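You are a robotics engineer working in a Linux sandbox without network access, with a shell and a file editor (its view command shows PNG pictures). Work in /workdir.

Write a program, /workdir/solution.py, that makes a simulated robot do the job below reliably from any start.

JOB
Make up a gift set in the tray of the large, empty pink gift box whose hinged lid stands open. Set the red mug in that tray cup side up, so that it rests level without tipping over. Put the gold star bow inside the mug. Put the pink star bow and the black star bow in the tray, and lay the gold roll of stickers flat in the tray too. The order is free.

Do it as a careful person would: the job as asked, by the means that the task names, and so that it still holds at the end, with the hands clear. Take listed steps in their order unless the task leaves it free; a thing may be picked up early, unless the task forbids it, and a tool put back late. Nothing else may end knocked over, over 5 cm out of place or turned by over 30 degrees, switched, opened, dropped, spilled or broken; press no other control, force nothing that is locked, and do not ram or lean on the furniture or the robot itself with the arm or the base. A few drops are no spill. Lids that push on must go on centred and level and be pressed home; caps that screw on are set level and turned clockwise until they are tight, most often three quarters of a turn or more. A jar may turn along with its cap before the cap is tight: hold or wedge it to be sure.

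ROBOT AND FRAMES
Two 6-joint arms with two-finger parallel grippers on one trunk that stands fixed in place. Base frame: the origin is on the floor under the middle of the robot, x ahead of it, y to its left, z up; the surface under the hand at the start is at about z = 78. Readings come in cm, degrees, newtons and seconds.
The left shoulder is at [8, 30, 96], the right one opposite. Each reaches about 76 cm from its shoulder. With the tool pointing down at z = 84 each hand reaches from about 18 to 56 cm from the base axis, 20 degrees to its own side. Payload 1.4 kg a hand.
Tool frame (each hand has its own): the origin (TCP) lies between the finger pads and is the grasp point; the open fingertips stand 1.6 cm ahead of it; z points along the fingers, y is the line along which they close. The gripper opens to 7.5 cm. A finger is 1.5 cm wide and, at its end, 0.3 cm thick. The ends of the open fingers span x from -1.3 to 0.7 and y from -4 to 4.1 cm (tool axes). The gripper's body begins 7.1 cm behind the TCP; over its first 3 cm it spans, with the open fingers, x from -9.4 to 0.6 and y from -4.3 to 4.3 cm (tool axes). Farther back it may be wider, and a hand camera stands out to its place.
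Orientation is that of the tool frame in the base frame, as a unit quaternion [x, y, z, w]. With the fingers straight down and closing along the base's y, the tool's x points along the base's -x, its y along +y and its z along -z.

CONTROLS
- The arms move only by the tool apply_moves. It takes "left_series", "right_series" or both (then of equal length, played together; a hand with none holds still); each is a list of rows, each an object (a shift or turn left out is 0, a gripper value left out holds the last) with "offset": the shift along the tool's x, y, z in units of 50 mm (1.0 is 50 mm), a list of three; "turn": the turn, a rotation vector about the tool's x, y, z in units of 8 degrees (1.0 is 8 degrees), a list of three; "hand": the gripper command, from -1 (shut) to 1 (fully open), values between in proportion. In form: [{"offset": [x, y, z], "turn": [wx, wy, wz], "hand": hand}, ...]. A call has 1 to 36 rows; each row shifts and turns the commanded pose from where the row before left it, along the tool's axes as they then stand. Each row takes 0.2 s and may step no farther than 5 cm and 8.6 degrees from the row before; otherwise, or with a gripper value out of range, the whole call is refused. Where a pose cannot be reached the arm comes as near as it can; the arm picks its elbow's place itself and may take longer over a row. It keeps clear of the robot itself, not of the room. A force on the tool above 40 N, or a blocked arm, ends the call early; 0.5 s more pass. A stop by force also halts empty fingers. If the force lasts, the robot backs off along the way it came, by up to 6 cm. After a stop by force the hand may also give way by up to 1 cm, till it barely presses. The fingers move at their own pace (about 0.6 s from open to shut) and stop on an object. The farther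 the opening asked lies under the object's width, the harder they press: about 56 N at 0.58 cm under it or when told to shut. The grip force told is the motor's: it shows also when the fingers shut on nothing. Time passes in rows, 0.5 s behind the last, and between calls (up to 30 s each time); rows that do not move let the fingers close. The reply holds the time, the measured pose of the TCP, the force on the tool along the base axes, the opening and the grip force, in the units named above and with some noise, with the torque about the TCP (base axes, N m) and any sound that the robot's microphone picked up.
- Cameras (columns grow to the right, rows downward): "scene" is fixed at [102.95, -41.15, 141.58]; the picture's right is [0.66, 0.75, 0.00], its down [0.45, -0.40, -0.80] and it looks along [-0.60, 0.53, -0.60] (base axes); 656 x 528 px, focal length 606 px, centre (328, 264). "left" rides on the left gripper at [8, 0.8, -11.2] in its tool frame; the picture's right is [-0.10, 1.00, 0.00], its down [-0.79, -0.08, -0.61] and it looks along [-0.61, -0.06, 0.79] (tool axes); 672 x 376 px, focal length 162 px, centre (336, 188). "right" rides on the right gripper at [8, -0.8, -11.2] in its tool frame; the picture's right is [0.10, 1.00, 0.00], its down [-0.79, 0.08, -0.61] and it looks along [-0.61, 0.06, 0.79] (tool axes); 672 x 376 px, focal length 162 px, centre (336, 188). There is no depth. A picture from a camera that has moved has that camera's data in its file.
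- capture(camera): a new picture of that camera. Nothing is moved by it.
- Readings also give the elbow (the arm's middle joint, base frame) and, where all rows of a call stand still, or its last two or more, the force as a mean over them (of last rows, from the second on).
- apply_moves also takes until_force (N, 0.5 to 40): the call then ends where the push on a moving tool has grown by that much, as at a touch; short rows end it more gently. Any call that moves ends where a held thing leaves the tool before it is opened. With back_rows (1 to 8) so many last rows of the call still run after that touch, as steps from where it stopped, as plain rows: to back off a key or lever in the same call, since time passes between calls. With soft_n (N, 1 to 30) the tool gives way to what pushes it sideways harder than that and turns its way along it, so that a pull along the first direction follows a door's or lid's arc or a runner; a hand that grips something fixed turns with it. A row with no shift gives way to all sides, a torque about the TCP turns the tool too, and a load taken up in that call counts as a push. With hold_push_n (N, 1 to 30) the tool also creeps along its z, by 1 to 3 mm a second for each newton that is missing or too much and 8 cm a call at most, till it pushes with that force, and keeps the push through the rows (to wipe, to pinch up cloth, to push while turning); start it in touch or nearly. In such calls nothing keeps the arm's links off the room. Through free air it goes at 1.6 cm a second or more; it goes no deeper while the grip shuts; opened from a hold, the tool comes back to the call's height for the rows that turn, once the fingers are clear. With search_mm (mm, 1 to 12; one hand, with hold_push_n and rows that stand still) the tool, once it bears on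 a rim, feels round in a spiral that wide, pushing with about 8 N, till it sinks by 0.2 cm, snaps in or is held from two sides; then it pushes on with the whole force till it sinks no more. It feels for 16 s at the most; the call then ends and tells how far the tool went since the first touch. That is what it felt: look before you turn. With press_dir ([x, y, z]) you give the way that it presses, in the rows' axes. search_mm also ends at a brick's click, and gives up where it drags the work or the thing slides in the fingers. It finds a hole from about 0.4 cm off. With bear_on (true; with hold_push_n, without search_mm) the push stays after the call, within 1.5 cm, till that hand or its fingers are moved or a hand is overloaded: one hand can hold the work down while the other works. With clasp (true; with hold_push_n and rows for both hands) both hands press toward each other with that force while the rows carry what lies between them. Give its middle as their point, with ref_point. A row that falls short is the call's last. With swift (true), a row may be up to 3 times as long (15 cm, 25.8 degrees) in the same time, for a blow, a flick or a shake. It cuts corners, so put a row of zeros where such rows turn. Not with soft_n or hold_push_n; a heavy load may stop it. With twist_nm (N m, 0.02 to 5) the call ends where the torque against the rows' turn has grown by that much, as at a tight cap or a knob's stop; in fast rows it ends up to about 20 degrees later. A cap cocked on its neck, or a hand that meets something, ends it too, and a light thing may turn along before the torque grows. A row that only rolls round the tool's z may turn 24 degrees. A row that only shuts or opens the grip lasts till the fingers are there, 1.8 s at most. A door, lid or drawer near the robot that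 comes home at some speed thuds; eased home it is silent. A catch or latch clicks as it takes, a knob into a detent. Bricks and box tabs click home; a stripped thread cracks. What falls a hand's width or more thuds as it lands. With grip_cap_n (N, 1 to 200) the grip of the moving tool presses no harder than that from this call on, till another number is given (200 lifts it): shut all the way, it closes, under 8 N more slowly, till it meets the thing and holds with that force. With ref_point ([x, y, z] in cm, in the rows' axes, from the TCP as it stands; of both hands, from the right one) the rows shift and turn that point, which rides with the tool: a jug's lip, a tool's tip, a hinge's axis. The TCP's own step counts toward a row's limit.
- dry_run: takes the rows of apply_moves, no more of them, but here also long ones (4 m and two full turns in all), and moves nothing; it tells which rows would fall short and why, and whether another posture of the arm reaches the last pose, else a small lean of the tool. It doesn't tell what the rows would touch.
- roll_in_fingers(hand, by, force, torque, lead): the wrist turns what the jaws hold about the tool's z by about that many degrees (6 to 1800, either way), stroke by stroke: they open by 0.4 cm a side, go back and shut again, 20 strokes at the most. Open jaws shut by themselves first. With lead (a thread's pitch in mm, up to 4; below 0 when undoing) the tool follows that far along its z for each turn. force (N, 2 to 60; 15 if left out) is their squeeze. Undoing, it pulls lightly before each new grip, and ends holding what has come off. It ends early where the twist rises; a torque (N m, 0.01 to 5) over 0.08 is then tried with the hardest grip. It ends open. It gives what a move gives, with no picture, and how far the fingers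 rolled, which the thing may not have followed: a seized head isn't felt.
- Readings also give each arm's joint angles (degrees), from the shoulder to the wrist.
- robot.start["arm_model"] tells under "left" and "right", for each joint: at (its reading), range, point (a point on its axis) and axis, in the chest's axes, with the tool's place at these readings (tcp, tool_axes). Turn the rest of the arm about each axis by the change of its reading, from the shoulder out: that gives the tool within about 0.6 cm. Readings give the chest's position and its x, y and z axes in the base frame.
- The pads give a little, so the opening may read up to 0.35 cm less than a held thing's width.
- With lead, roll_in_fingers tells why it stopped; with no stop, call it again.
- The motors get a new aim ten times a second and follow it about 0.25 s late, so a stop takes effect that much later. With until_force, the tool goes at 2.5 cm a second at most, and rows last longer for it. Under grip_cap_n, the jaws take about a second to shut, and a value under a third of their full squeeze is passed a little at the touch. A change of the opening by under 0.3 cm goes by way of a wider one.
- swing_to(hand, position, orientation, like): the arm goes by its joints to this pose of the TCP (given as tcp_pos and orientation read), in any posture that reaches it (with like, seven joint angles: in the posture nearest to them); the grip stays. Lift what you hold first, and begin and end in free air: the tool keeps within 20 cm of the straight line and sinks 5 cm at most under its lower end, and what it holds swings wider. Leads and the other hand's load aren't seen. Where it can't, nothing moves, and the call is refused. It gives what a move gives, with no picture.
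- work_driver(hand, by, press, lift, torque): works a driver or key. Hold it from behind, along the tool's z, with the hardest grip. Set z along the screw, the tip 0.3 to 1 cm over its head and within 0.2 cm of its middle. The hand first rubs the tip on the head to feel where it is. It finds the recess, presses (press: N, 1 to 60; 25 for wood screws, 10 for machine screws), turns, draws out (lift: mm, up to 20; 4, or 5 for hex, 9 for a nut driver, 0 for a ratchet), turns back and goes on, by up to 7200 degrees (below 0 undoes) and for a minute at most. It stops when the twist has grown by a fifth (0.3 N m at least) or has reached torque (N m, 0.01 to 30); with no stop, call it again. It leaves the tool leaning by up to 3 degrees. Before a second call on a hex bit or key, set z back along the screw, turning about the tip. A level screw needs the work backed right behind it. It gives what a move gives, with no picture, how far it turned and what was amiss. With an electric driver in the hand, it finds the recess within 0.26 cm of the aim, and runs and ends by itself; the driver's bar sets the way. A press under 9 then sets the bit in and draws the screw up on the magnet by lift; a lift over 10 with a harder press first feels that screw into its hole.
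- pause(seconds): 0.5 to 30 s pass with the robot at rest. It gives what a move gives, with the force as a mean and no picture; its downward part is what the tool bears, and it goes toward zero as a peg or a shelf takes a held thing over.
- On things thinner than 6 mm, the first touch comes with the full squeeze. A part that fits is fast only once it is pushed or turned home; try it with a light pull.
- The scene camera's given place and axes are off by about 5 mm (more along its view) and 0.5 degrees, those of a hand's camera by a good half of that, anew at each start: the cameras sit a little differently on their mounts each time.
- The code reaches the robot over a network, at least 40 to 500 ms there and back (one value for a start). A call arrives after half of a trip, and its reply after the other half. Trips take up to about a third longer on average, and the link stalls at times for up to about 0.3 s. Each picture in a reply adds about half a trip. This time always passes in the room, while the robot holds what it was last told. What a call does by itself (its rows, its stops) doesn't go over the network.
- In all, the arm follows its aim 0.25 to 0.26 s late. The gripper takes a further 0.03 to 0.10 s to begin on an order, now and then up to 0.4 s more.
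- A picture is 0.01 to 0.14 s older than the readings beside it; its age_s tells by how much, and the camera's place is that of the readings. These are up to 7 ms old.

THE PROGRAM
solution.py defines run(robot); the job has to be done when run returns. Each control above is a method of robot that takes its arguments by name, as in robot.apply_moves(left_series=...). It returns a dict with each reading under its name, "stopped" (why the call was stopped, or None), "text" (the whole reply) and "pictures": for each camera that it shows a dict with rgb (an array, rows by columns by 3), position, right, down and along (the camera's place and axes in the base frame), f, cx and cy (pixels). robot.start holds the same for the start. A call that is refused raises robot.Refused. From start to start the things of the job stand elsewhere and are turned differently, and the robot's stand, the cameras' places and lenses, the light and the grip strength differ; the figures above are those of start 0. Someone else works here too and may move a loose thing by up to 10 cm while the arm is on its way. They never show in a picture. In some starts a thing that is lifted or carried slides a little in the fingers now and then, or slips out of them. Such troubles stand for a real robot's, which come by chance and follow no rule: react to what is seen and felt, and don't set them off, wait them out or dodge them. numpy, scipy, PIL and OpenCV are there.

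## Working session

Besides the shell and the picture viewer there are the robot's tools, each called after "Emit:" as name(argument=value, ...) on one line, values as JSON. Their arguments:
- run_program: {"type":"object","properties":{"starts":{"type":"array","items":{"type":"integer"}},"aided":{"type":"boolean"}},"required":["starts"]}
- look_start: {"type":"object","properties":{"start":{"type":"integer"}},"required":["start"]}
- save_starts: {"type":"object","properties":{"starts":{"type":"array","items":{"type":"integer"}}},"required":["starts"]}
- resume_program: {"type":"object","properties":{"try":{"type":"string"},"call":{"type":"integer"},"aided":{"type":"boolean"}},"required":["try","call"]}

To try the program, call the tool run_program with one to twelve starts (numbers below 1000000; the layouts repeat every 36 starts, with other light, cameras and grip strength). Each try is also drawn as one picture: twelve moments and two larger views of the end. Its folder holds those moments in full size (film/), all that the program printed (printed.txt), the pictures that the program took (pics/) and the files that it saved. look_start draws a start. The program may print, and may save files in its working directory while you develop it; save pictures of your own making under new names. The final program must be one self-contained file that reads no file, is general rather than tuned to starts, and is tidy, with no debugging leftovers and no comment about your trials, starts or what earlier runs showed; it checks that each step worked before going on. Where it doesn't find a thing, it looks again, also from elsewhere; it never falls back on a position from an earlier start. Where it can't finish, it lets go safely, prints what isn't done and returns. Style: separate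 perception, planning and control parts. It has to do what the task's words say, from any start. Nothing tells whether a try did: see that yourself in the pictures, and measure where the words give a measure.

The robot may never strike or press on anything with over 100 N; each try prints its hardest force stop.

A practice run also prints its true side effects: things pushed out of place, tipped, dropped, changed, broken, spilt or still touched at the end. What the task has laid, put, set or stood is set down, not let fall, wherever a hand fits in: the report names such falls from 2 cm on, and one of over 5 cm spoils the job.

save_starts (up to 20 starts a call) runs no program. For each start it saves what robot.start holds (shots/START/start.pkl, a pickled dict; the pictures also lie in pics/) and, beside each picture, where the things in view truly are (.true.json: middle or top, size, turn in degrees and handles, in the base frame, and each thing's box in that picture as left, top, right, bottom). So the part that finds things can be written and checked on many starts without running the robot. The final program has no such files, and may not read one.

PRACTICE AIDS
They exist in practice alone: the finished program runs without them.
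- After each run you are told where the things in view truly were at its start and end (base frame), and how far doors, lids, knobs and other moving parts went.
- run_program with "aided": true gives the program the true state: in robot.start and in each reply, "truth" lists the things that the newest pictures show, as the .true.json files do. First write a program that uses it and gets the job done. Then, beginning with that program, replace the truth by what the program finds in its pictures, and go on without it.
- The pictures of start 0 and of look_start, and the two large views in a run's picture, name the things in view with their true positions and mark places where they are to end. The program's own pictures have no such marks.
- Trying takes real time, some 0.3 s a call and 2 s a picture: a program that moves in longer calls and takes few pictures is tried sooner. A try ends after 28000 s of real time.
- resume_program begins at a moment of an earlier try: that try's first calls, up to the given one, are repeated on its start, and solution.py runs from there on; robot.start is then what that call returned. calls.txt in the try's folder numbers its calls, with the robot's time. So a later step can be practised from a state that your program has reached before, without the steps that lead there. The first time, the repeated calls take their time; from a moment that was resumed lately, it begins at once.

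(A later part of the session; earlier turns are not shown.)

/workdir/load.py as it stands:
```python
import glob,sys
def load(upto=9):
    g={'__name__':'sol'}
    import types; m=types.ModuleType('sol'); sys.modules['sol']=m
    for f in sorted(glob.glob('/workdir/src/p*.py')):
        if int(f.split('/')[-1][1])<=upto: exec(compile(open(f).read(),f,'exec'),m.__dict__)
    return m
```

```bash
cd /workdir && cat src/p2c_world.py src/p4_control.py
```

```text
# ---- What is known of the table ------------------------------------------------------

TRAY, TABLE = "tray", "table"
CELL = 0.5
CELLS = at_height(grid(*(np.arange(axis[0], axis[-1], CELL) for axis in WORK_AREA)), TABLE_Z).reshape(
    len(np.arange(WORK_AREA[0][0], WORK_AREA[0][-1], CELL)), -1, 3)
CLOSE_RANGE, HAND_RANGE = 30.0, 48.0


class World:
    """The box, the things and the free table, as last seen."""

    def __init__(self):
        self.box = None
        self.things = {}                   # name: pose of the middle of its foot
        self.handle = np.zeros(len(RIM))   # evidence for the handle's direction in the mug's own frame
        self.held = None
        self.unseen = set()                # things that have been put down and not been seen since
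        self.bow_let_go = None             # where the gold bow may have left the mug unnoticed
        self.bow_seen_in_mug = False
        self.decoys = {name: [] for name in KINDS}
        self.misses = []                   # grasps that failed: name, place, tool axes
        self.stops_made = dict.fromkeys(KINDS, 0)
        self.clutter = np.full(CELLS.shape[:2], 0.5, np.float32)

    def slabs(self):
        return [BEAM] + [(self.box @ frame, half) for frame, half in BOX_SLABS if self.box is not None]

    def in_tray(self, points, margin=0.0):
        return (np.abs(self.box.inward(points)[..., :2]) < BOX_HALF - BOX_WALL - margin).all(-1)

    def on_ground(self, points):
        return at_height(points, TABLE_Z + TRAY_FLOOR * self.in_tray(at_height(points, TABLE_Z)))

    def is_done(self, name):
        if name == GOLD_BOW:
            return self.bow_let_go is not None and name not in self.things
        return name in self.things and bool(self.in_tray(self.things[name].p, KINDS[name].radius - 1.0))

    def undone(self):
        return [name for name in (GOLD_BOW, ROLL, PINK_BOW, BLACK_BOW, MUG) if not self.is_done(name)]

    def missing(self):
        return [name for name in self.undone() if name not in self.things]

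    def take(self, name):
        self.held = name
        if name == GOLD_BOW:
            self.bow_let_go = None
        return self.things.pop(name)

    def put(self, name, pose, goal):
        self.held = None
        if goal == MUG:
            self.bow_let_go = pose.p
            return
        self.things[name] = Pose(self.on_ground(pose.p), turn(2, bearing(pose.R[:, 0])))
        self.unseen.add(name)
        self.stops_made[name] += goal == TABLE

    def lose(self, name, place):
        self.held = None
        self.decoys[name].clear()
        if name == MUG and self.bow_let_go is not None:
            self.bow_let_go, self.bow_seen_in_mug = place, False

    def missed_axes(self, name):
        return [axes for other, place, axes in self.misses if other == name and apart(place, self.things[name].p) < 2.0]

    def drop_phantoms(self, most_misses):
        """Stops believing in things that the fingers keep missing."""
        for name in list(self.things):
            if len(self.missed_axes(name)) >= most_misses:
                self.decoys[name].append(self.things.pop(name).p)

    def handle_bearings(self):
        """The directions, in the mug's own frame, that its handle may have."""
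        best = self.handle.max()
        return bearing(RIM[self.handle >= best - 1.5 - 0.3 * max(best, 0.0)])

    def clutter_at(self, points, clutter=None):
        cells = (points[..., :2] - CELLS[0, 0, :2]) / CELL
        return View.sample(self.clutter if clutter is None else clutter, cells[..., ::-1])

    def locate_box(self, view):
        """Finds the box in the scene camera's picture, or follows it if it has been moved."""
        box = None
        if self.box is not None:
            box, fit = settle_box(view, self.box)
            if fit.share < 0.6:
                box = None
        box = box or find_box(view)
        if box is not None and (self.box is None or length(box.outward(BOX_EDGES) - self.box.outward(BOX_EDGES)).max() > 1.2):
            self.box = box

    def observe(self, view, from_hand):
        """Takes in what a picture shows; its camera must be placed in the same frame as the box."""
        view.screen_slabs(self.slabs())
        for foot, radius, top in POSTS:
            view.screen_body(np.vstack([at_height(foot + radius * RIM[::9], z) for z in (BEAM[0].p[2], top)]))
        for name in KINDS:
            if name == self.held or (name == GOLD_BOW and self.bow_seen_in_mug):
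                continue
            seen = self._track(view, name, from_hand)
            if name == MUG and seen and from_hand and self.bow_let_go is not None:
                self._check_mug(view)
            if name in self.things:
                self._cover(view, name)
        self._map_clutter(view, from_hand)

    def _check_mug(self, view):
        gold = gold_in_mug(view, self.things[MUG])
        if gold is not None and gold > 0.3:
            self.bow_seen_in_mug = True
            self.things.pop(GOLD_BOW, None)
        elif gold is not None and gold < 0.05 and not self.bow_seen_in_mug:
            self.bow_let_go = None

    def _track(self, view, name, from_hand):
        """Finds, follows or loses one thing; tells whether it was seen."""
        feet = self.on_ground(CELLS[::2, ::2].reshape(-1, 3))
        pixels, seen = view.project(feet + UP * min(KINDS[name].height / 2, 3.0))
        seen &= view.sample(cv2.dilate(view.member[name], np.ones((7, 7))), pixels) > 0.4
        if from_hand:
            seen &= apart(feet, view.eye.p) < HAND_RANGE
        if name == GOLD_BOW and self.bow_let_go is not None:
            seen &= apart(feet, self.bow_let_go) < 25.0
        feet = feet[seen]
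        score = likeness(view, name, feet)[0] if len(feet) else np.zeros(0)
        close = from_hand & (apart(feet, view.eye.p) < CLOSE_RANGE)
        for decoy in self.decoys[name]:
            score -= 0.5 * (apart(feet, decoy) < 3.0) * ~close

        known = self.things.get(name)
        in_sight = False
        if known is not None:
            away = apart(known.p, view.eye.p)
            in_sight = (likeness(view, name, known.p[None])[1][0] > 0.8
                        and (not from_hand or away < CLOSE_RANGE) and (name != MUG or away > 7.0))
            score += np.where(apart(feet, known.p) < 2.5, 0.3, 0.0 if in_sight else -0.2)

        for _ in range(3):
            if not len(feet) or score.max() < 0.6:
                break
            best = score.argmax()
            pose = self._refine(view, name, feet[best], close[best])
            if pose is not None:
                self._note(name, pose, close[best])
                return True
            score[apart(feet, feet[best]) < 3.0] = 0.0
        if in_sight and (not len(feet) or not (apart(feet, known.p) < 2.5).any()
                         or likeness(view, name, feet[apart(feet, known.p) < 2.5])[0].max() < 0.3):
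            del self.things[name]
            if from_hand:
                self.decoys[name].append(known.p)
        return False

    @staticmethod
    def _refine(view, name, foot, close):
        view = view.toward(foot)
        if name in BOWS:
            return Pose(centre_bow(view, name, foot), np.eye(3))
        fit = fit_cylinder(view, name, Pose(foot, np.eye(3)), (0.01, 0.01, 0.01, 0.8, 0.8, 0.25 if close else 0.01))
        return Pose(fit.apply(foot), np.eye(3)) if fit.share > 0.55 else None

    def _note(self, name, pose, close):
        known = self.things.get(name)
        self.unseen.discard(name)
        if known is None or apart(pose.p, known.p) > 2.5:
            self.things[name] = pose
            if name == MUG:
                self.handle[:] = 0.0
        elif close:
            self.things[name] = Pose(pose.p, known.R)

    def _cover(self, view, name):
        """Hides a known thing from the search for the others."""
        pose = self.things[name]
        if name == MUG:
            self.handle = 0.8 * self.handle + handle_evidence(view.toward(pose.p), pose)
        mask = np.zeros_like(view.screen)
        view.paint(mask, pose.outward(body_points(name)), 2)
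        for other in BOWS:
            view.member[other] = view.member[other] * (1 - mask)
        view.screen_body(pose.outward(body_points(name)))

    def _map_clutter(self, view, from_hand):
        bare = (view.light > 0.5) & (np.abs(view.redness) < 0.12) & (np.abs(view.yellowness) < 0.25)
        pixels, seen = view.project(CELLS)
        away = apart(CELLS, view.eye.p)
        seen &= view.clear(pixels) & (view.sample(view.screen, pixels) > away)
        if from_hand:
            seen &= away < 2.0 * (view.eye.p[2] - TABLE_Z)
        self.clutter[seen] = view.sample(cv2.dilate(np.float32(~bare), np.ones((2, 2))), pixels)[seen]


# ======================================================================================
# Control
# ======================================================================================

ROW_SHIFT, ROW_TURN, ROWS_PER_CALL = 5.0, 8.0, 36   # the units and the limit of apply_moves
FREE_PACE, LADEN_PACE, FINE_PACE = 4.0, 2.5, 1.2    # cm a row
TURN_PACE = 6.5                                     # degrees a row
MUG_SAG = 0.00062                                   # radians that a joint gives for each cm of the mug's lever


class Setback(Exception):
    """A step did not go as planned."""


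class Arm:
    """Moves one hand to true poses, as far as its calibration knows them."""

    def __init__(self, robot, side):
        self.robot, self.side = robot, side
        self._take(robot.start)
        self.aim = self.command = self.read   # the command is the aim, raised against the sag of a load
        self.adrift = False                   # whether the robot's own commanded pose may differ from ours
        self.bears_mug = False
        self.told_mount = self.read.inverse() @ camera_pose(robot.start["pictures"][side])
        self.calibration = Calibration(side, self.told_mount)
        self.mount_fitted = False
        self.bearing_looks = 0

    @property
    def pose(self):
        return self.calibration.true(self.read)

    def holds(self, name):
        low, high = HANDLING[name].widths
        return low < self.opening < high and self.squeeze > 4.0

    def view(self, picture=None):
        """What the hand's camera sees, with the gripper masked."""
        view = View(picture or self.robot.capture(camera=self.side)["pictures"][self.side])
        self.read = view.eye @ self.told_mount.inverse()
        if not self.mount_fitted and self.opening > FULL_OPENING - 0.2:
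            mount = fit_mount(view, self.read, self.opening)
            if mount is not None:
                self.calibration.mount, self.mount_fitted = mount, True
        view.eye = self.pose @ self.calibration.mount
        view.block_gripper(self.pose, self.opening, 2 if self.mount_fitted else 6)
        return view

    def follow(self, path, pace):
        """Runs along a dense path through free air."""
        if self.adrift:
            self._anchor()
        path = self.calibration.read(path)
        corners = [self.aim]
        for k in range(len(path.p)):
            if k == len(path.p) - 1 or self._steps(corners[-1], path[k + 1], pace) > 1:
                corners.append(path[k])
        self._run(corners[1:], pace)

    def go(self, target, pace=LADEN_PACE):
        self._run([self.calibration.read(target)], pace)

    def settle(self, target, tolerance=0.15):
        """Takes out what friction and sag leave between the hand and a pose close by."""
        for _ in range(4):
            error = target.p - self.pose.p
            if length(error * (1.0, 1.0, 0.3)) < tolerance:
                return
            self._nudge(target, error * (1.0, 1.0, 0.5))

    def lower(self, target):
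        """Goes down to a pose in short steps, stopping where it meets something; tells the height left."""
        friction = 0.7 + 0.02 * apart(target.p, SWING_AXIS[self.side]) + 0.5 * self.bears_mug
        for _ in range(20):
            error = target.p - self.pose.p
            if error[2] > -0.12 or self.read.p[2] - self.aim.p[2] > friction:
                break
            sideways = np.where(np.abs(error[:2]) > 0.08, 0.7 * error[:2], 0.0)
            self._nudge(target, np.r_[sideways, max(error[2], -1.0)])
        return self.pose.p[2] - target.p[2]

    def rest_mug(self):
        """Stops bearing the mug's weight, so that the ground takes it."""
        self.bears_mug = False
        self._run([Pose(at_height(self.aim.p, self.read.p[2] - 0.6), self.aim.R)], FINE_PACE / 2)

    def open(self, width):
        self._call([{"hand": 2 * width / FULL_OPENING - 1}], grip_cap_n=200)

    def shut(self, force):
        self._call([{"hand": -1.0}], grip_cap_n=force)
        for _ in range(3):
            before = self.opening
            self._call([{}])
            if abs(self.opening - before) < 0.08:
                return

    def _nudge(self, target, shift):
        self._run([Pose(self.aim.p + shift, self.calibration.read(target).R)], FINE_PACE)

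    @staticmethod
    def _steps(first, last, pace):
        return max(length(last.p - first.p) / pace, length(to_vector(first.R.T @ last.R)) / TURN_PACE)

    def _command_for(self, aim):
        """The pose to ask for: raised against the mug's weight, and within reach."""
        if self.bears_mug:
            levers = aim.p - arm_points(self.side, inverse_kinematics(self.side, aim)[0])[:3]
            lifts = MUG_SAG * np.cross(levers, UP)
            aim = Pose(aim.p + np.cross(lifts, levers).sum(0), from_vector(np.degrees(lifts.sum(0))) @ aim.R)
        for _ in range(3):
            joints, spare = inverse_kinematics(self.side, aim)
            aim = aim.shifted(heading(joints[0]) * min(spare - 0.1, 0.0))
        return aim

    def _anchor(self):
        """Makes the robot's commanded pose and ours the same again."""
        command = self._command_for(self.read)
        try:
            self._take(self.robot.swing_to(hand=self.side, position=command.p.tolist(), like=self.joints,
                                           orientation=Rotation.from_matrix(command.R).as_quat().tolist()))
        except self.robot.Refused:
            return
        self.aim, self.command, self.adrift = self.read, command, False

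    def _run(self, aims, pace):
        rows, last = [], self.command
        for corner in map(self._command_for, aims):
            count = max(int(np.ceil(self._steps(last, corner, pace) - 0.05)), 1)
            shift, spin = (corner.p - last.p) / count, to_vector(last.R.T @ corner.R) / count
            for _ in range(count):
                rows.append({"offset": (shift @ last.R / ROW_SHIFT).tolist(), "turn": (spin / ROW_TURN).tolist()})
                last = Pose(last.p + shift, last.R @ from_vector(spin))
        self.aim, self.command = aims[-1], last
        for first in range(0, len(rows), ROWS_PER_CALL):
            if not self._call(rows[first:first + ROWS_PER_CALL]):
                break

    def _call(self, rows, **options):
        """Sends rows; tells whether all were within reach."""
        try:
            reply = self.robot.apply_moves(**{f"{self.side}_series": rows}, **options)
            self._take(reply)
            trouble, short = reply["stopped"], any("out of reach" in key for key in reply)
        except self.robot.Refused as refusal:
            trouble, short = str(refusal), True
        if trouble or short:
            self.bears_mug &= self.holds(MUG)
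            self.aim, self.command, self.adrift = self.read, self._command_for(self.read), True
        if trouble:
            raise Setback(f"the {self.side} arm was stopped: {trouble}")
        return not short

    def _take(self, reply):
        side = self.side
        self.read = Pose(np.array(reply[f"{side}_tcp_pos"], float),
                         Rotation.from_quat(reply[f"{side}_orientation"]).as_matrix())
        self.joints = list(reply[f"{side}_joint angles"])
        self.opening, self.squeeze = reply[f"{side}_grip_width"], reply[f"{side}_grasp_force"]
```

```bash
cd /workdir && cat src/p3_planning.py
```

```text
# ======================================================================================
# Planning
# ======================================================================================

@dataclass(frozen=True)
class Handling:
    """How the fingers take a thing."""
    tip_height: float   # of the fingertips over the thing's foot
    approach: float     # opening on the way down
    widths: tuple       # openings that tell that it is held
    release: float      # opening to let go
    force: float
    slant: float        # how far off level it may be set down


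HANDLING = {
    MUG: Handling(7.0, 3.2, (0.15, 1.8), 2.4, 200.0, 0.0),
    ROLL: Handling(0.9, FULL_OPENING, (5.7, 6.8), FULL_OPENING, 30.0, 15.0),
    **{bow: Handling(0.4, FULL_OPENING, (4.2, 5.5), 6.0, 25.0, 30.0) for bow in BOWS},
}
GRIP_POINT = np.array([-0.3, 0.0, 0.6])
FINGERTIPS = np.array([[-0.9, 0.0, 1.6], [0.6, 0.0, 1.6]])
TILTS = np.array([-15.0, 0, 10, 20, 25, 30, 35, 40, 45, 50, 55, 60, 65, 70, 75])
YAWS = np.array([-90.0, -60, -40, -20, 0, 20, 40, 60, 90])
TRAVEL_Z = 91.5
STOP_COST = 1.5
ROOMY = 8.0
# Heights over the tray's floor at which a small thing may be let go where the hand cannot get lower, and their costs.
DROPS, DROP_COSTS = (0.0, 1.3, 3.0), (0.0, 1.3, 14.0)


@dataclass
class Grip:
    """A thing in the fingers."""
    name: str
    side: str
    pose: Pose   # of the thing, in the tool frame
    rim: int     # which side of the mug is pinched

    def spheres(self):
        kind = KINDS[self.name]
        rings = [at_height((kind.radius - 0.9) * RIM[::9], z) for z in np.arange(0.9, kind.height, 3.8)]
        return np.column_stack([self.pose.outward(np.vstack(rings)), np.full(8 * len(rings), 0.9)])


@dataclass
class Move:
    """One hand takes one thing to a place in the tray, on the table or over the mug."""
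    name: str
    side: str
    axes: np.ndarray   # of the tool as it takes the thing
    rim: int
    goal: str
    wish: Pose         # of the thing as it is set down
    cost: float


# ---- Room and reach ------------------------------------------------------------------

def room(world, points, ignore=()):
    """The distance from points to the nearest thing, wall or part of the robot's stand, up to ROOMY."""
    posts = POSTS + [(pose.p, KINDS[name].radius, pose.p[2] + KINDS[name].height)
                     for name, pose in world.things.items() if name not in ignore]
    if MUG in world.things and "handle" not in ignore:
        bearings = world.handle_bearings()
        bearings = bearings[np.unique(np.linspace(0, len(bearings) - 1, 8).astype(int))]
        on_handle = world.things[MUG].outward(handle_points(bearings)[:, :4].reshape(-1, 3))
        posts += [(point, 0.6, point[2] + 0.6) for point in on_handle]
    flat = points.reshape(-1, 3)
    x, y, z = np.ascontiguousarray(flat.T, np.float32)
    distance = np.full(len(flat), ROOMY)

    def near(low, high):
        low, high = np.float32(low - ROOMY), np.float32(high + ROOMY)
        return np.flatnonzero((z < high[2]) & (x > low[0]) & (x < high[0]) & (y > low[1]) & (y < high[1]))

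    for frame, half in world.slabs():
        extent = np.abs(frame.R) @ half
        index = near(frame.p - extent, frame.p + extent)
        distance[index] = np.minimum(distance[index], slab_distance(flat[index], frame, half))
    for foot, radius, top in posts:
        index = near(foot - radius, at_height(foot + radius, top))
        distance[index] = np.minimum(distance[index], post_distance(flat[index], foot, radius, top))
    return distance.reshape(points.shape[:-1])


def clearance(world, poses, spheres, ignore=()):
    """The least gap round spheres that ride on the tool. The table counts for those behind the fingers."""
    centres = poses.outward(spheres[:, :3])
    gap = room(world, centres, ignore)
    gap = np.where(spheres[:, 2] < -5.0, np.minimum(gap, centres[..., 2] - TABLE_Z - 0.3), gap)
    return (gap - spheres[:, 3]).min(-1)


def gap_cost(gap):
    return np.where(gap < 0.1, np.inf, 3.0 * ramp(gap, 2.2, 0.4) ** 2 + 20.0 * ramp(gap, 0.5, 0.1))


def reach_cost(calibration, poses):
    joints, spare = inverse_kinematics(calibration.side, calibration.read(poses))
    margin = np.minimum(joints - JOINT_LOW, JOINT_HIGH - joints).min(-1)
    cost = 1.5 * ramp(spare, 3.0, 0.3) ** 2 + 5.0 * ramp(spare, 0.4, 0.1) + ramp(margin, 10.0, 0.0) ** 2
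    return np.where((spare < 0.1) | (margin < 0.0), np.inf, cost)


# ---- Poses at a thing ----------------------------------------------------------------

def rim_sides(name):
    return np.array([1, -1] if name == MUG else [0])


def grasp_pose(name, foot, axes, rim):
    """The tool with these axes about a thing that stands on `foot`; the mug is pinched at its rim."""
    beside = (KINDS[MUG].radius - MUG_WALL / 2) * np.asarray(rim)[..., None] * axes[..., 1]
    height = foot[..., 2] + HANDLING[name].tip_height - (axes[..., 2, :] @ FINGERTIPS.T).min(-1)
    return Pose(at_height(foot + beside - axes @ GRIP_POINT, height), axes)


def setting_pose(world, grip, foot, axes):
    """The tool with about these axes where the held thing's foot is at `foot`, or as low as the ground allows."""
    kind = KINDS[grip.name]
    if grip.name == MUG:
        axes = levelled(axes, grip)
    lowest = (np.vstack([grip.pose.outward(kind.radius * RIM), FINGERTIPS]) @ axes[2]).min()
    height = max(foot[2] - axes[2] @ grip.pose.p, world.on_ground(foot)[2] - lowest)
    return Pose(at_height(foot - axes @ grip.pose.outward(UP * min(kind.height / 2, 1.5)), height), axes)


def levelled(axes, grip):
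    """The nearest axes of the tool at which the held thing is upright."""
    up = axes @ grip.pose.R[:, 2]
    return from_vector(unit(np.cross(up, UP)) * np.degrees(np.arccos(np.clip(up[2], -1, 1)))) @ axes


def hover(name, pose):
    """Straight over a grasp, with the fingertips just clear of the thing's top."""
    return pose.shifted(UP * (KINDS[name].height - HANDLING[name].tip_height + 1.3))


def above(world, side, name, poses, feet):
    """Where the tool comes down from: high enough to look, and to lift a thing over the tray's wall.

    Near the end of the arm's reach, that is a little closer to the shoulder for small things.
    """
    rise = np.where(world.in_tray(feet) & (feet[..., 2] < TABLE_Z + 2), BOX_HEIGHT + 1.8, 3.0)
    tops = Pose(at_height(poses.p, np.maximum(poses.p[..., 2] + rise, TRAVEL_Z)), poses.R)
    if name == MUG:
        return tops
    pull = np.clip(3.0 - inverse_kinematics(side, tops)[1], 0.0, 0.3 * (tops.p[..., 2] - poses.p[..., 2]))
    return tops.shifted(-pull[..., None] * heading(bearing(tops.p - SWING_AXIS[side])))


def rate_poses(world, calibration, name, feet, opening, ignore):
    """The cost of having the tool at a thing on each of `feet`, indexed [foot, yaw, tilt, rim side].

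    The tool's yaw is counted from the arm's own bearing to the thing.
    """
    side, rims = calibration.side, rim_sides(name)
    cost = np.full((len(feet), len(YAWS), len(TILTS), len(rims)), np.inf)
    farthest = 52.0 + 26.0 * np.sin(np.radians(TILTS)) * np.cos(np.radians(YAWS[:, None])) + 3.0 * (name == MUG)
    index = np.nonzero((apart(feet, SWING_AXIS[side])[:, None, None, None] < farthest[..., None]) & (cost > 0))
    feet, yaw, tilt = feet[index[0]], YAWS[index[1]], TILTS[index[2]]
    poses = grasp_pose(name, feet, tool_axes(bearing(feet - SWING_AXIS[side]) + yaw, tilt), rims[index[3]])
    total = ((tilt - 20) / 40) ** 2 + 0.6 * (yaw / 60) ** 2
    total += np.maximum(reach_cost(calibration, poses), reach_cost(calibration, above(world, side, name, poses, feet)))
    alive = np.isfinite(total)
    total[alive] += gap_cost(clearance(world, poses[alive], gripper_spheres(opening), ignore))
    alive = np.isfinite(total) & ~world.in_tray(feet) & (feet[:, 2] < TABLE_Z + 2)
    if name != MUG and alive.any():
        swept = grid((-1.0, 0.5), np.linspace(-1, 1, 17) * (FULL_OPENING / 2 + 0.4), (1.4,))
        swept = swept[np.abs(swept[:, 1]) > KINDS[name].radius]
        total[alive] += 2.0 * world.clutter_at(poses[alive].outward(swept)).mean(-1)
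    cost[index] = total
    return cost


def option_axes(side, foot, yaw, tilt):
    """The tool's axes for indices of `rate_poses`."""
    return tool_axes(bearing(foot - SWING_AXIS[side]) + YAWS[yaw], TILTS[tilt])


def slanted(name, held):
    """The costs of holding a thing at each tilt, if it need not stay quite level."""
    slant = np.abs(TILTS - TILTS[:, None]) / (HANDLING[name].slant + 1.0)
    return (held[:, :, None] + np.where(slant > 1, np.inf, slant ** 2)[..., None]).min(1)


def only(shape, *index):
    """Costs that allow just one choice."""
    costs = np.full(shape, np.inf)
    costs[index] = 0.0
    return costs


class Places:
    """The ways in which one hand can take a thing from each of several spots, or set it down there.

    Costs of its standing are indexed [spot, turn] and costs of its being held [turn, tilt, rim side];
    the turn of a held thing counts from the tool's yaw. Only the mug, with its handle, has more than one turn.
    """

    def __init__(self, world, calibration, name, spots, goal=None):
        self.name, self.side, self.spots = name, calibration.side, spots
        self.turns = np.arange(len(RIM) if name == MUG else 1)
        self.yaws = self.turn_of(bearing(spots - SWING_AXIS[self.side])[:, None] + YAWS)
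        self.standing = np.zeros((len(spots), len(self.turns)))
        self.holding = np.zeros((len(self.turns), 1, len(rim_sides(name))))
        if goal is None:
            self.cost = rate_poses(world, calibration, name, spots, HANDLING[name].approach, (name,))
            axes = tool_axes(bearing(spots[0] - SWING_AXIS[self.side]) + YAWS[:, None], TILTS)
            for missed in world.missed_axes(name):
                self.cost += 5.0 * ramp((axes * missed).sum((-2, -1)), 2.5, 3.0)[..., None]
            return
        ignore = (name, MUG, "handle") if MUG in (name, goal) else (name,)
        self.cost = rate_poses(world, calibration, name, spots, HANDLING[name].release, ignore)
        if goal != MUG:
            gap = room(world, spots + UP, ignore) - KINDS[name].radius
            drop = np.interp(spots[:, 2] - world.on_ground(spots)[:, 2], DROPS, DROP_COSTS)
            self.standing += (gap_cost(gap - 0.2) + drop)[:, None]
        if name == MUG:
            handles = bearing(RIM)[:, None] + world.handle_bearings()
            gaps = room(world, spots[:, None, None] + handle_points(bearing(RIM))[:, [2, 3, 5]], ignore).min(-1)
            self.standing += gap_cost(gaps[:, self.turn_of(handles)].min(-1) - 1.0)
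            from_pinch = np.abs(wrap(handles[..., None] - 90.0 * rim_sides(name))).min(1)
            self.holding += np.where(from_pinch < 50.0, np.inf, 0.0)[:, None] if goal == TABLE else 0.0

    def turn_of(self, degrees):
        return np.rint(np.asarray(degrees) * len(RIM) / 360.0).astype(int) % len(self.turns)

    def to_hand(self, standing):
        """The least costs of being held, given those of standing here."""
        turns = (self.turns + self.yaws[..., None]) % len(self.turns)
        ways = np.take_along_axis((standing + self.standing)[:, None], turns, 2)
        return (ways[..., None, None] + self.cost[:, :, None]).min((0, 1))

    def from_hand(self, held):
        """The least costs of standing here, given those of being held."""
        ways = held[(self.turns - self.yaws[..., None]) % len(self.turns)]
        return (ways + self.cost[:, :, None]).min((1, 3, 4)) + self.standing

    def hand_spheres(self, spot):
        """The room that the hand takes at these spots, in its best pose there."""
        yaw, tilt, rim = np.unravel_index(self.cost[spot].reshape(len(spot), -1).argmin(1), self.cost.shape[1:])
        feet, spheres = self.spots[spot], gripper_spheres(HANDLING[self.name].release)
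        poses = grasp_pose(self.name, feet, option_axes(self.side, feet, yaw, tilt), rim_sides(self.name)[rim])
        return np.dstack([poses.outward(spheres[:, :3]), np.tile(spheres[:, 3], (len(spot), 1))])


# ---- Choosing moves ------------------------------------------------------------------

def goal_spots(world, name, goal):
    """Places for a thing's foot: over the mug's mouth, on the tray's floor or on bare table."""
    radius = KINDS[name].radius
    if goal == MUG:
        return world.things[MUG].outward(UP * KINDS[MUG].height)[None]
    if goal == TRAY:
        limits = BOX_HALF - BOX_WALL - radius - 0.9
        spots = grid(*(np.linspace(-limit, limit, int(limit / 0.7) + 1) for limit in limits))
        spots = world.box.outward(at_height(spots, TRAY_FLOOR))
        far = np.min([apart(spots, axis) for axis in SWING_AXIS.values()], 0) > 57.0
        return np.vstack([spots] + [spots[far] + drop * UP for drop in DROPS[1:] if name != MUG])
    spots = at_height(grid(np.arange(24.0, 66.0, 3.0), np.arange(-51.0, 52.0, 3.0)), TABLE_Z)
    size = 2 * int((radius + 2.0) / CELL) + 1
    near = cv2.dilate(world.clutter, cv2.getStructuringElement(cv2.MORPH_ELLIPSE, (size, size)))
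    free = (world.clutter_at(spots, near) < 0.3) & ~world.in_tray(spots)
    return spots[free & (room(world, spots + UP, (name,)) > radius + 2.0)]


class Routes:
    """The best ways of bringing a thing to each spot where it may end.

    A way is one move, or more with stops on the table, where the hand or the grip changes.
    """

    def __init__(self, world, calibrations, name, stop_cost):
        self.name, self.thing = name, world.things[name]
        self.goal = MUG if name == GOLD_BOW else TRAY
        spots, stops = goal_spots(world, name, self.goal), goal_spots(world, name, TABLE)
        self.picks = [Places(world, calibration, name, self.thing.p[None]) for calibration in calibrations]
        self.ends = [Places(world, calibration, name, spots, self.goal) for calibration in calibrations]
        start = only(self.picks[0].standing.shape, 0, self.picks[0].turn_of(bearing(self.thing.R[:, 0])))
        held = [slanted(name, pick.to_hand(start)) for pick in self.picks]
        totals = [self._arrive(self.ends, held).min(-1)]
        if len(stops) and totals[0].min() > 0.5 + stop_cost:
            self.halts = [Places(world, calibration, name, stops, TABLE) for calibration in calibrations]
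            self.first_stop = self._arrive(self.halts, held).min(0)
            for _ in range(2):
                standing = self._arrive(self.halts, held).min(0) + stop_cost
                held = [slanted(name, halt.to_hand(standing) + halt.holding) for halt in self.halts]
                totals.append(self._arrive(self.ends, held).min(-1))
        totals = np.vstack(totals)
        order = np.argsort(totals.min(0))[:300]
        self.index = order[np.isfinite(totals.min(0)[order])]
        self.spots, self.costs = spots[self.index], totals.min(0)[self.index]
        self.stops, self.hands = np.divmod(totals.argmin(0)[self.index], len(calibrations))

    @staticmethod
    def _arrive(places, held):
        return np.array([place.from_hand(costs) for place, costs in zip(places, held)])

    def hand_spheres(self):
        return np.array([end.hand_spheres(self.index) for end in self.ends])[self.hands, np.arange(len(self.index))]

    def first_move(self, choice):
        """The move that begins the way to one of the spots."""
        name, goal, places = self.name, self.goal, self.ends
        ahead = only(places[0].standing.shape, self.index[choice])
        for _ in range(self.stops[choice]):
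            held = [slanted(name, place.to_hand(ahead)) + halt.holding for place, halt in zip(places, self.halts)]
            goal, places, ahead = TABLE, self.halts, self._arrive(self.halts, held).min(0)
        if goal == TABLE:
            ahead = only(ahead.shape, *np.unravel_index((self.first_stop + ahead).argmin(), ahead.shape))
        spot, facing = np.unravel_index(ahead.argmin(), ahead.shape)
        now = self.picks[0].turn_of(bearing(self.thing.R[:, 0]))
        costs = np.array([pick.cost[0] + slanted(name, place.to_hand(ahead))[(now - pick.yaws[0]) % len(pick.turns)]
                          for pick, place in zip(self.picks, places)])
        hand, yaw, tilt, rim = np.unravel_index(costs.argmin(), costs.shape)
        side = self.picks[hand].side
        return Move(name, side, option_axes(side, self.thing.p, yaw, tilt), rim_sides(name)[rim], goal,
                    Pose(places[hand].spots[spot], turn(2, bearing(RIM[facing]))), self.costs[choice])


def share_tray(routes):
    """Gives each thing, in the order of their coming, a spot of its own; returns the move for the first."""
    chosen, totals = np.zeros((1, 0), int), np.zeros(1)
    for count, route in enumerate(routes):
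        hands = route.hand_spheres()
        cost = totals[:, None] + route.costs + 0.05 * route.costs ** 2
        for k, other in enumerate(routes[:count]):
            kind, taken = KINDS[other.name], np.unique(chosen[:, k])
            crowding = np.zeros((len(other.spots), len(route.spots)))
            for index, foot in zip(taken, other.spots[taken]):
                between = apart(foot, route.spots) - KINDS[route.name].radius - kind.radius - 0.5
                beside = post_distance(hands[..., :3], foot, kind.radius, TABLE_Z + TRAY_FLOOR + kind.height)
                crowding[index] = gap_cost(np.minimum(between, (beside - hands[..., 3]).min(1) - 0.3))
            cost += np.minimum(crowding, 60.0)[chosen[:, k]]
        best = np.argsort(cost, axis=None)[:20000]
        earlier, spot = np.unravel_index(best, cost.shape)
        chosen, totals = np.column_stack([chosen[earlier], spot]), cost.ravel()[best]
    return routes[0].first_move(chosen[0, 0])


def hemmed_in(world, calibrations, name):
    """Whether a thing would be much easier to take with the others gone."""
    foot, opening = world.things[name].p[None], HANDLING[name].approach
    now, alone = (min(rate_poses(world, calibration, name, foot, opening, ignore).min() for calibration in calibrations)
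                  for ignore in ((name,), (*KINDS, "handle") if name != MUG else tuple(KINDS)))
    return now > alone + 2.0


def plan_move(world, calibrations):
    """The next move, with the things taken in their order as far as they can be moved well; or None."""
    names, routes = [name for name in world.undone() if name in world.things], []
    for name in sorted(names, key=lambda name: hemmed_in(world, calibrations, name)):
        if name == GOLD_BOW and (routes or MUG not in world.things):
            continue
        route = Routes(world, calibrations, name, STOP_COST * 3 ** world.stops_made[name])
        if len(route.spots) and name == GOLD_BOW:
            return route.first_move(0)
        if len(route.spots):
            routes.append(route)
    return share_tray(routes) if routes else None


def plan_landing(world, calibration, grip, tool, goal, wish):
    """The foot's place and the tool's pose for setting down what is held, near the pose `wish`; or None."""
    name, spots = grip.name, goal_spots(world, grip.name, goal)
    if goal != MUG and wish is not None:
        spots = np.vstack([wish.p, spots])
    if not len(spots):
        return None
    places = Places(world, calibration, name, spots, goal)
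    level = levelled(tool.R, grip)
    yaw, tilt, _ = tool_angles(level)
    facing = bearing(level @ grip.pose.R[:, 0]) - yaw + bearing(spots - SWING_AXIS[places.side])[:, None] + YAWS
    cost = np.take_along_axis(places.standing, places.turn_of(facing), 1)
    if wish is not None:
        cost += 2.0 * length(spots - wish.p)[:, None]
        if name == MUG and goal == TABLE:
            cost += (wrap(facing - bearing(wish.R[:, 0])) / 15.0) ** 2
    tilts = slanted(name, only((1, len(TILTS), 1), 0, np.abs(TILTS - tilt).argmin()))[0, :, 0]
    cost = cost[..., None] + tilts + places.cost[..., list(rim_sides(name)).index(grip.rim)]
    spot, yaw, tilt = np.unravel_index(cost.argmin(), cost.shape)
    if not np.isfinite(cost[spot, yaw, tilt]):
        return None
    return spots[spot], setting_pose(world, grip, spots[spot], option_axes(places.side, spots[spot], yaw, tilt))


# ---- Ways through the air ------------------------------------------------------------

def plan_travel(world, calibration, start, goal, spheres):
    """A way from one raised pose to another that swings round the shoulder and rises as it must; or None."""
    axis = SWING_AXIS[calibration.side]
    ends = []
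    for pose in (start, goal):
        swing, (yaw, tilt, bank) = bearing(pose.p - axis), tool_angles(pose.R)
        ends.append([swing, apart(pose.p, axis), pose.p[2], wrap(yaw - swing), tilt, bank])
    progress = np.linspace(0.0, 1.0, 61)
    best, best_cost = None, np.inf
    for height, ease, pull in grid((0.0, 94.0, 97.0, 100.0), (0.1, 0.35), (0.0, 6.0, -6.0)):
        middle = np.minimum(ramp(progress, 0.0, ease), ramp(progress, 1.0, 1.0 - ease))
        along = ramp(progress, 0.1, 0.9) if height and ease < 0.2 else progress
        swing, radius, z, yaw, tilt, bank = (ends[0] + along[:, None] * np.subtract(ends[1], ends[0])).T
        z = z + middle * np.maximum(height - z, 0.0)
        radius = radius - pull * np.sin(np.pi * along)
        path = Pose(at_height(axis + radius[:, None] * heading(swing), z), tool_axes(swing + yaw, tilt, bank))
        inner = path[4:-4]
        cost = np.minimum(reach_cost(calibration, inner), 20.0).mean()
        gap = clearance(world, path, spheres, (world.held,))
        if gap.min() < min(0.5, gap[0] - 0.1, gap[-1] - 0.1):
            continue
        cost += 10.0 * (ramp(gap, 3.5, 0.0) ** 2).mean() + 0.02 * length(np.diff(path.p, axis=0)).sum()
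        if cost < best_cost:
            best, best_cost = path, cost
    return best


def plan_journey(world, calibration, start, goal, spheres):
    """One free way to a raised pose, or two by way of a pose high in front of the shoulder; or none."""
    path = plan_travel(world, calibration, start, goal, spheres)
    if path is not None:
        return [path]
    via = raised_pose(calibration.side, 0.0, 36.0, 0.0, tool_angles(start.R)[1]).shifted(4.0 * UP)
    paths = [plan_travel(world, calibration, *ends, spheres) for ends in ((start, via), (via, goal))]
    return [] if any(path is None for path in paths) else paths


def outward(side, swing):
    """A swing counted away from the robot's middle, as a bearing."""
    return swing if side == "left" else -swing


def raised_pose(side, swing, radius, yaw, tilt):
    """The hand well over all things, at a bearing and a distance from its shoulder."""
    return Pose(at_height(SWING_AXIS[side] + radius * heading(swing), 97.0), tool_axes(swing + yaw, tilt))


def plan_viewpoint(world, calibration, point, height):
    """The cost and the pose of having the hand's camera look down on a point from about this height over it."""
    swing = bearing(point - SWING_AXIS[calibration.side])
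    ahead, z, yaw, tilt = grid(np.arange(-24.0, 1.0, 2.0), np.arange(92.0, 117.0, 4.0), YAWS, TILTS).T
    axes = tool_axes(swing + yaw, tilt)
    places = point + ahead[:, None] * heading(swing) - axes @ calibration.mount.p
    poses = Pose(at_height(places, z), axes)
    eyes = poses @ calibration.mount
    sight = point - eyes.p
    local = unit(np.einsum("nij,ni->nj", eyes.R, sight))
    cost = (np.degrees(np.arctan2(length(sight[:, :2]), -sight[:, 2])) / 12) ** 2 + ((sight[:, 2] + height) / 10) ** 2
    cost[(local[:, 1] > -0.2) | (local[:, 2] < 0.74) | (cost > 12.0)] = np.inf
    cost += reach_cost(calibration, poses) + 0.5 * (yaw / 60) ** 2
    alive = np.isfinite(cost)
    if alive.any():
        cost[alive] += gap_cost(clearance(world, poses[alive], gripper_spheres(FULL_OPENING)) - 2.0)
    return cost.min(), poses[cost.argmin()]
```

```bash
cd /workdir && cat src/p5_job.py src/dev.py; cat lg.sh replay.py
```

```text
# ======================================================================================
# The job
# ======================================================================================

MOST_STEPS = 36
MOST_SEARCHES = 4
MOST_MISSES = 3
PARKING_SWINGS = (45.0, 80.0)
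LOOKOUTS = [(swing, radius) for radius in (30.0, 46.0) for swing in (-15.0, -55.0, 25.0)]


class Job:
    def __init__(self, robot):
        self.robot = robot
        self.world = World()
        self.arms = {side: Arm(robot, side) for side in SIDES}
        self.grip = None
        self.searches = 0

    def run(self):
        pictures = self.robot.start["pictures"]
        self.look_from_afar(pictures["scene"])
        for side, arm in self.arms.items():
            self.look(arm, pictures[side])
        for _ in range(MOST_STEPS):
            try:
                if not self.step():
                    break
            except Setback as setback:
                print("Setback:", setback)
                self.recover()
        for arm in self.arms.values():
            self.attempt(self.park, arm)
        undone = self.world.undone()
        print("Not done: " + ", ".join(undone) if undone else "The gift set is made up.")

    def step(self):
        """Does the next thing that is due; tells whether there is any use in going on."""
        world = self.world
        if not world.undone():
            self.inspect()
            return bool(world.undone())
        if world.missing() and self.searches == 0:
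            self.search()
        move = None
        if world.box is not None:
            for arm in self.arms.values():
                self.find_bearings(arm)
            move = plan_move(world, [arm.calibration for arm in self.arms.values()])
        if move is None:
            self.search()
            return self.searches <= MOST_SEARCHES
        arm = self.arms[move.side]
        self.make_way(arm)
        self.pick(arm, move)
        self.set_down(arm, move.goal, move.wish)
        self.look_from_afar()
        if move.goal == MUG:
            self.look_into_mug()
        return True

    @staticmethod
    def attempt(action, *arguments):
        """Tells whether an action that the job can do without went through."""
        try:
            action(*arguments)
        except Setback as setback:
            print("Setback:", setback)
            return False
        return True

    # ---- Looking ---------------------------------------------------------------------

    def look_from_afar(self, picture=None):
        view = View(picture or self.robot.capture(camera="scene")["pictures"]["scene"])
        for side, arm in self.arms.items():
            view.block_arm(side, arm.pose, arm.opening)
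        self.world.locate_box(view)
        if self.world.box is not None:
            self.world.observe(view, from_hand=False)

    def look(self, arm, picture=None):
        """Looks with a hand's camera; tells whether the box was seen where it is known to be."""
        world, view = self.world, arm.view(picture)
        if self.grip is not None:
            self.grip.pose = held_pose(view, self.grip.name, arm.pose, self.grip.pose)
        if world.box is None:
            world.locate_box(view)
        sure = world.box is not None and calibrate(view, world.box, arm.calibration, arm.read)
        if arm.calibration.known:
            world.observe(view, from_hand=True)
        return sure

    def find_bearings(self, arm):
        """Shows the box and the open fingers to the hand's camera until both have been fitted."""
        toward = np.clip(bearing(self.world.box.p - SWING_AXIS[arm.side]), -35.0, 35.0)
        for swing, yaw in ((0.0, 0.0), (-20.0, 35.0), (20.0, -35.0))[arm.bearing_looks:]:
            if arm.calibration.known and arm.mount_fitted:
                return
            arm.bearing_looks += 1
            self.visit(arm, raised_pose(arm.side, toward + swing, 42.0, yaw, 35.0))

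    def visit(self, arm, pose):
        """Looks from a pose, if the hand can get there."""
        self.make_way(arm)
        if pose is not None and self.attempt(self.travel, arm, pose):
            self.look(arm)

    def clear_view(self, swing):
        for arm in self.arms.values():
            self.attempt(self.park, arm, swing)
        self.look_from_afar()

    def search(self):
        """Looks for what is missing: from afar with the arms drawn aside, then all over with the hands."""
        self.searches += 1
        for swing in PARKING_SWINGS:
            self.clear_view(swing)
            if not self.world.missing():
                return
        for side, arm in self.arms.items():
            for swing, radius in LOOKOUTS:
                self.visit(arm, raised_pose(side, outward(side, swing), radius, 0.0, radius - 30.0))
                if not self.world.missing():
                    return

    def look_at(self, point, height):
        """Looks down on a point with the hand that gets the better view of it."""
        views = [plan_viewpoint(self.world, arm.calibration, point, height) for arm in self.arms.values()]
        best = int(np.argmin([cost for cost, _ in views]))
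        if np.isfinite(views[best][0]):
            self.visit(self.arms[SIDES[best]], views[best][1])

    def look_into_mug(self):
        if MUG in self.world.things and not self.world.bow_seen_in_mug:
            self.look_at(self.world.things[MUG].p + 2.0 * UP, 22.0)

    def inspect(self):
        """Checks that all is where it belongs, with the hands clear."""
        world = self.world
        self.look_into_mug()
        self.clear_view(PARKING_SWINGS[0])
        for name in list(world.unseen):
            if name in world.unseen and name in world.things:
                self.look_at(world.things[name].p, 22.0)

    # ---- Moving ----------------------------------------------------------------------

    def travel(self, arm, goal):
        spheres = gripper_spheres(arm.opening)
        if self.grip is not None:
            spheres = np.vstack([spheres, self.grip.spheres()])
        paths = plan_journey(self.world, arm.calibration, arm.pose, goal, spheres)
        if not paths:
            raise Setback(f"no free way for the {arm.side} hand")
        for path in paths:
            arm.follow(path, FREE_PACE if self.grip is None else LADEN_PACE)

    def park(self, arm, swing=PARKING_SWINGS[0]):
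        goal = raised_pose(arm.side, outward(arm.side, swing), 36.0, 0.0, 20.0)
        if length(goal.p - arm.pose.p) > 5.0:
            self.travel(arm, goal)

    def make_way(self, arm):
        for other in self.arms.values():
            if other is not arm:
                self.park(other)

    def pick(self, arm, move):
        world, name, handling = self.world, move.name, HANDLING[move.name]
        planned = world.things[name].p

        def grasp():
            if name not in world.things or apart(world.things[name].p, planned) > 2.0:
                raise Setback(f"the {name} is not where it was")
            return grasp_pose(name, world.things[name].p, move.axes, move.rim)

        arm.open(handling.approach)
        world.misses.append((name, planned, move.axes))
        top = above(world, arm.side, name, grasp(), planned)
        self.travel(arm, top)
        self.look(arm)
        arm.go(hover(name, grasp()))
        for _ in range(3):
            self.look(arm)
            off = apart(grasp().p, arm.pose.p)
            arm.settle(hover(name, grasp()))
            if off < 0.7:
                break
        if arm.lower(grasp()) > 0.7:
            raise Setback(f"the fingers met something over the {name}")
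        arm.shut(handling.force)
        if not arm.holds(name):
            raise Setback(f"the fingers did not get the {name}")
        world.misses.pop()
        held = arm.pose.inverse() @ world.take(name)
        held.p[1] = -move.rim * (KINDS[MUG].radius - MUG_WALL / 2)
        self.grip, arm.bears_mug = Grip(name, arm.side, held, move.rim), name == MUG
        arm.go(hover(name, Pose(arm.pose.p, move.axes)), FINE_PACE)
        arm.go(top)

    def check_grip(self, arm):
        if not arm.holds(self.grip.name):
            raise Setback(f"the {self.grip.name} slipped out")

    def set_down(self, arm, goal, wish):
        world, grip, name = self.world, self.grip, self.grip.name

        def landing():
            self.check_grip(arm)
            if goal == MUG and MUG not in world.things:
                raise Setback(f"the {MUG} is not where it was")
            found = plan_landing(world, arm.calibration, grip, arm.pose, goal, wish)
            if found is None:
                raise Setback(f"no place for the {name}")
            return found

        if name == MUG:
            self.look(arm)
        spot, pose = landing()
        for _ in range(3):
            top = above(world, arm.side, name, pose, spot)
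            self.travel(arm, top)
            if not self.look(arm) and goal == TRAY:
                self.look_from_afar()
                self.look(arm)
            spot, pose = landing()
            new_top = above(world, arm.side, name, pose, spot)
            if apart(new_top.p, top.p) < 2.0 and length(to_vector(new_top.R.T @ top.R)) < 12.0:
                break
        else:
            raise Setback(f"the place for the {name} keeps changing")
        arm.settle(new_top, 0.6)
        arm.go(pose.shifted(2.0 * UP))
        if MUG in (name, goal):
            self.look(arm)
            spot = landing()[0] if goal == MUG else spot
            pose = setting_pose(world, grip, spot, pose.R)
        arm.settle(pose.shifted(2.0 * UP), 0.15 if goal == MUG else 0.25)
        self.check_grip(arm)
        if arm.lower(pose) > 1.5:
            raise Setback(f"the {name} met something on its way down")
        self.let_go(arm, goal)
        arm.go(new_top)
        self.look(arm)

    def let_go(self, arm, goal):
        if arm.bears_mug:
            arm.rest_mug()
        name, placed = self.grip.name, arm.pose @ self.grip.pose
        arm.open(HANDLING[name].release)
        self.grip = None
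        self.world.put(name, placed, goal)
        arm.go(hover(name, arm.pose), FINE_PACE)

    def recover(self):
        """Gets both hands empty and clear of things, and sees how things stand."""
        for arm in self.arms.values():
            if self.grip is not None and self.grip.side == arm.side:
                self.attempt(self.unload, arm)
            elif arm.squeeze > 4.0:
                self.attempt(arm.open, min(arm.opening + 2.0, FULL_OPENING))
            self.attempt(self.rise, arm)
        self.world.drop_phantoms(MOST_MISSES)
        self.look_from_afar()

    def rise(self, arm):
        if arm.pose.p[2] < TRAVEL_Z - 1.0:
            arm.go(Pose(at_height(arm.pose.p, TRAVEL_Z), arm.pose.R))

    def unload(self, arm):
        """Sets what is held on bare table or, failing that, down where the hand is."""
        self.attempt(self.rise, arm)
        if arm.holds(self.grip.name):
            self.attempt(self.set_down, arm, TABLE, None)
        if self.grip is not None and arm.holds(self.grip.name):
            foot = self.world.on_ground((arm.pose @ self.grip.pose).p)
            self.attempt(arm.lower, setting_pose(self.world, self.grip, foot, arm.pose.R))
            self.let_go(arm, TABLE)
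        elif self.grip is not None:
            self.world.lose(self.grip.name, arm.pose.p)
            self.grip, arm.bears_mug, self.searches = None, False, 0


def run(robot):
    Job(robot).run()


# ---------------- development logging (not part of the final program) ----------------
import builtins, pickle, time, traceback
np.set_printoptions(suppress=True, linewidth=220, precision=2)
_log = None
_truth = {}
def log(*a): builtins.print(*a, file=_log, flush=True)
def print(*a): builtins.print(*a); log('PRINT', *a)
class _Robot:
    def __init__(s, r): s.r = r; s.start = r.start; s.Refused = r.Refused; s.n = 0; s.t = 0; s.truth = r.start.get('truth'); s.last = r.start
    def apply_moves(s, **k):
        s.n += 1; r = s.r.apply_moves(**k); s.t = r.get('t'); s.last = r; return r
    def pause(s, **k):
        s.n += 1; r = s.r.pause(**k); s.t = r.get('t'); s.last = r; return r
    def swing_to(s, **k):
        s.n += 1; r = s.r.swing_to(**k); s.t = r.get('t'); s.last = r; log(f'  [{s.n}] ANCHOR'); return r
    def capture(s, **k):
        s.n += 1; r = s.r.capture(**k); s.truth = r.get('truth'); return r
    def __getattr__(s, k): return getattr(s.r, k)
def _wrap(cls, name, before=None, after=None):
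    f = getattr(cls, name)
    def g(self, *a, **k):
        x = before(self, *a, **k) if before else None
        try: r = f(self, *a, **k)
        except Setback:
            if after and name == '_call': after(self, None, x, *a, **k)
            raise
        if after: after(self, r, x, *a, **k)
        return r
    setattr(cls, name, g)
def _called(arm, r, x, rows, **k):
    R = arm.robot.last; side = arm.side
    extra = [key for key in R if 'reach' in key or 'sound' in key or 'heard' in key]
    log(f"  [{arm.robot.n}] t{arm.robot.t} {side[0]} rows {len(rows)} at {arm.pose.p} {tool_angles(arm.pose.R).round()} lag {arm.read.p - x.p} {(tool_angles(arm.read.R) - tool_angles(x.R)).round()} F {np.round(R[side + '_ft_force'])} w {arm.opening} g {arm.squeeze}", R['stopped'] or '', *[(e, R[e]) for e in extra])
_wrap(Arm, '_call', lambda arm, *a, **k: arm.aim, _called)
def _state(job): return pickle.dumps(dict(box=None if job.world.box is None else vars(job.world.box), things={k: vars(v) for k, v in job.world.things.items()},
    handle=job.world.handle, held=job.world.held, bow_let_go=job.world.bow_let_go, bow_seen=job.world.bow_seen_in_mug, clutter=(job.world.clutter*255).astype(np.uint8), grip=job.grip and vars(job.grip.pose),
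    arms={s: dict(read=vars(a.read), opening=a.opening, told=vars(a.told_mount), mount=vars(a.calibration.mount), fitted=a.mount_fitted, twist=a.calibration.twist, shift=a.calibration.shift, known=a.calibration.known) for s, a in job.arms.items()}))
_states = []
def _looked(job, r, x, arm=None, *a, **k):
    side = arm.side if isinstance(arm, Arm) else 'scene'
    T = job.robot.truth
    _states.append((job.robot.n, side, x, _state(job), T)); pickle.dump(_states, open('states.pkl', 'wb'))
    W = job.world; o = f"LOOK [{job.robot.n}] {side} {r}"
    if side != 'scene': o += f" twist {arm.calibration.twist.round(1)} shift {arm.calibration.shift}"
    if job.grip: o += f" grip {job.grip.pose.p} up {(arm.pose.R @ job.grip.pose.R[:, 2]) if side != 'scene' else ''}"
    o += ' | ' + ' '.join(f"{n[:6]}{p.p[:2].round(1)}" for n, p in W.things.items()) + f" h{len(W.handle_bearings())}"
    log(o)
    if T and W.box is not None:
        b = [t for t in T if t['name'] == 'large magnetic gift box']
        if b: _truth['box'] = Pose(at_height(np.array(b[0]['centre']), 78.0), turn(2, b[0]['yaw'] + 90))
        X = W.box @ _truth['box'].inverse() if 'box' in _truth else Pose(np.zeros(3), np.eye(3))
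        o = '     truth'
        for t in T:
            if t['name'] in ('mug', 'star bow', 'seal sticker roll'):
                c = np.array(t['centre'], float)
                if t['name'] == 'mug': c -= 1.9 * heading(t['yaw'])
                c = X.outward(c); o += f" {t['name'][:4]}{c.round(1)}" + (f"tilt{t.get('tilt')}" if t.get('tilt') else '')
                if side != 'scene' and length(c - arm.pose.p) < 9: o += f"<tool {arm.pose.inward(c).round(1)}>"
        log(o)
_wrap(Job, 'look', lambda job, *a, **k: _state(job), _looked)
_wrap(Job, 'look_from_afar', lambda job, *a, **k: _state(job), _looked)
_wrap(Job, 'pick', lambda job, arm, m: log(f"PICK {m.name} {m.side} {tool_angles(m.axes).round()} rim {m.rim} -> {m.goal} {m.wish.p} cost {m.cost:.1f}"))
_wrap(Job, 'set_down', lambda job, arm, goal, wish: log(f"SET {goal} {wish and wish.p}"))
_gim = gold_in_mug
def gold_in_mug(view, mug):
    g = _gim(view, mug)
    if g is not None: log('GOLD', round(float(g), 2))
    return g
for _n in ('search', 'inspect', 'recover', 'look_into_mug'): _wrap(Job, _n, lambda job, _n=_n: log(_n.upper(), job.world.missing(), job.world.unseen))
_run = run
def run(robot):
    global _log
    _log = open('log.txt', 'w'); t0 = time.process_time()
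    try: _run(_Robot(robot))
    except Exception:
        log(traceback.format_exc()); builtins.print(traceback.format_exc()[-600:])
    log('cpu', time.process_time() - t0)
# usage: lg.sh run start from to [width]
awk -v a=$3 -v b=$4 '{ if (match($0,/\[[0-9]+\]/)) { n=substr($0,RSTART+1,RLENGTH-2)+0 } if (n>=a && n<=b) print }' runs/$1_start$2/log.txt | sed -E 's/ +/ /g; s/\[ /[/g; s/\. /  /g; s/\.\]/]/g; s/ +/ /g' | cut -c1-${5:-170}
import pickle, sys, numpy as np, json, glob
from load import load
from PIL import Image
S=load(9); np.set_printoptions(suppress=True,linewidth=200,precision=2)
def states(run):
    d=glob.glob(f'runs/{run}*')[0]
    return d, pickle.load(open(d+'/states.pkl','rb'))
def build(blob):
    s=pickle.loads(blob); W=S.World(); P=lambda d: S.Pose(d['p'],d['R'])
    W.box=s['box'] and P(s['box']); W.things={k:P(v) for k,v in s['things'].items()}; W.handle=s['handle']; W.held=s['held']; W.bow_let_go=s['bow_let_go']; W.bow_seen_in_mug=s['bow_seen']
    if s.get('clutter') is not None: W.clutter=s['clutter'].astype(np.float32)/255
    else: W.clutter[:]=0
    A={}
    for side,a in s['arms'].items():
        arm=S.Arm.__new__(S.Arm); arm.side=side; arm.read=P(a['read']); arm.command=arm.read; arm.opening=a['opening']; arm.told_mount=P(a['told'])
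        arm.calibration=S.Calibration(side,P(a['mount']),a['twist'],a['shift'],a['known']); arm.mount_fitted=a['fitted']; A[side]=arm
    grip=s['grip'] and P(s['grip'])
    return W,A,grip
def at(run,n,after=True):
    d,st=states(run)
    for e in st:
        if e[0]==n: return d,e,build(e[3] if after else e[2])
def pic_file(d,n,side):
    st=pickle.load(open(d+'/states.pkl','rb'))
    if n==0: return f'{d}/pics/000_{side}.png'
    k=[e[0] for e in st if e[0]>0].index(n)
    return [f for f in sorted(glob.glob(f'{d}/pics/*.png'),key=lambda f:int(f.split('/')[-1].split('_')[0])) if '/000_' not in f][k]
def picture(d,n,side):
    f=pic_file(d,n,side); c=json.load(open(f[:-4]+'.json'))
    c['rgb']=np.array(Image.open(f).convert('RGB')); return c
```

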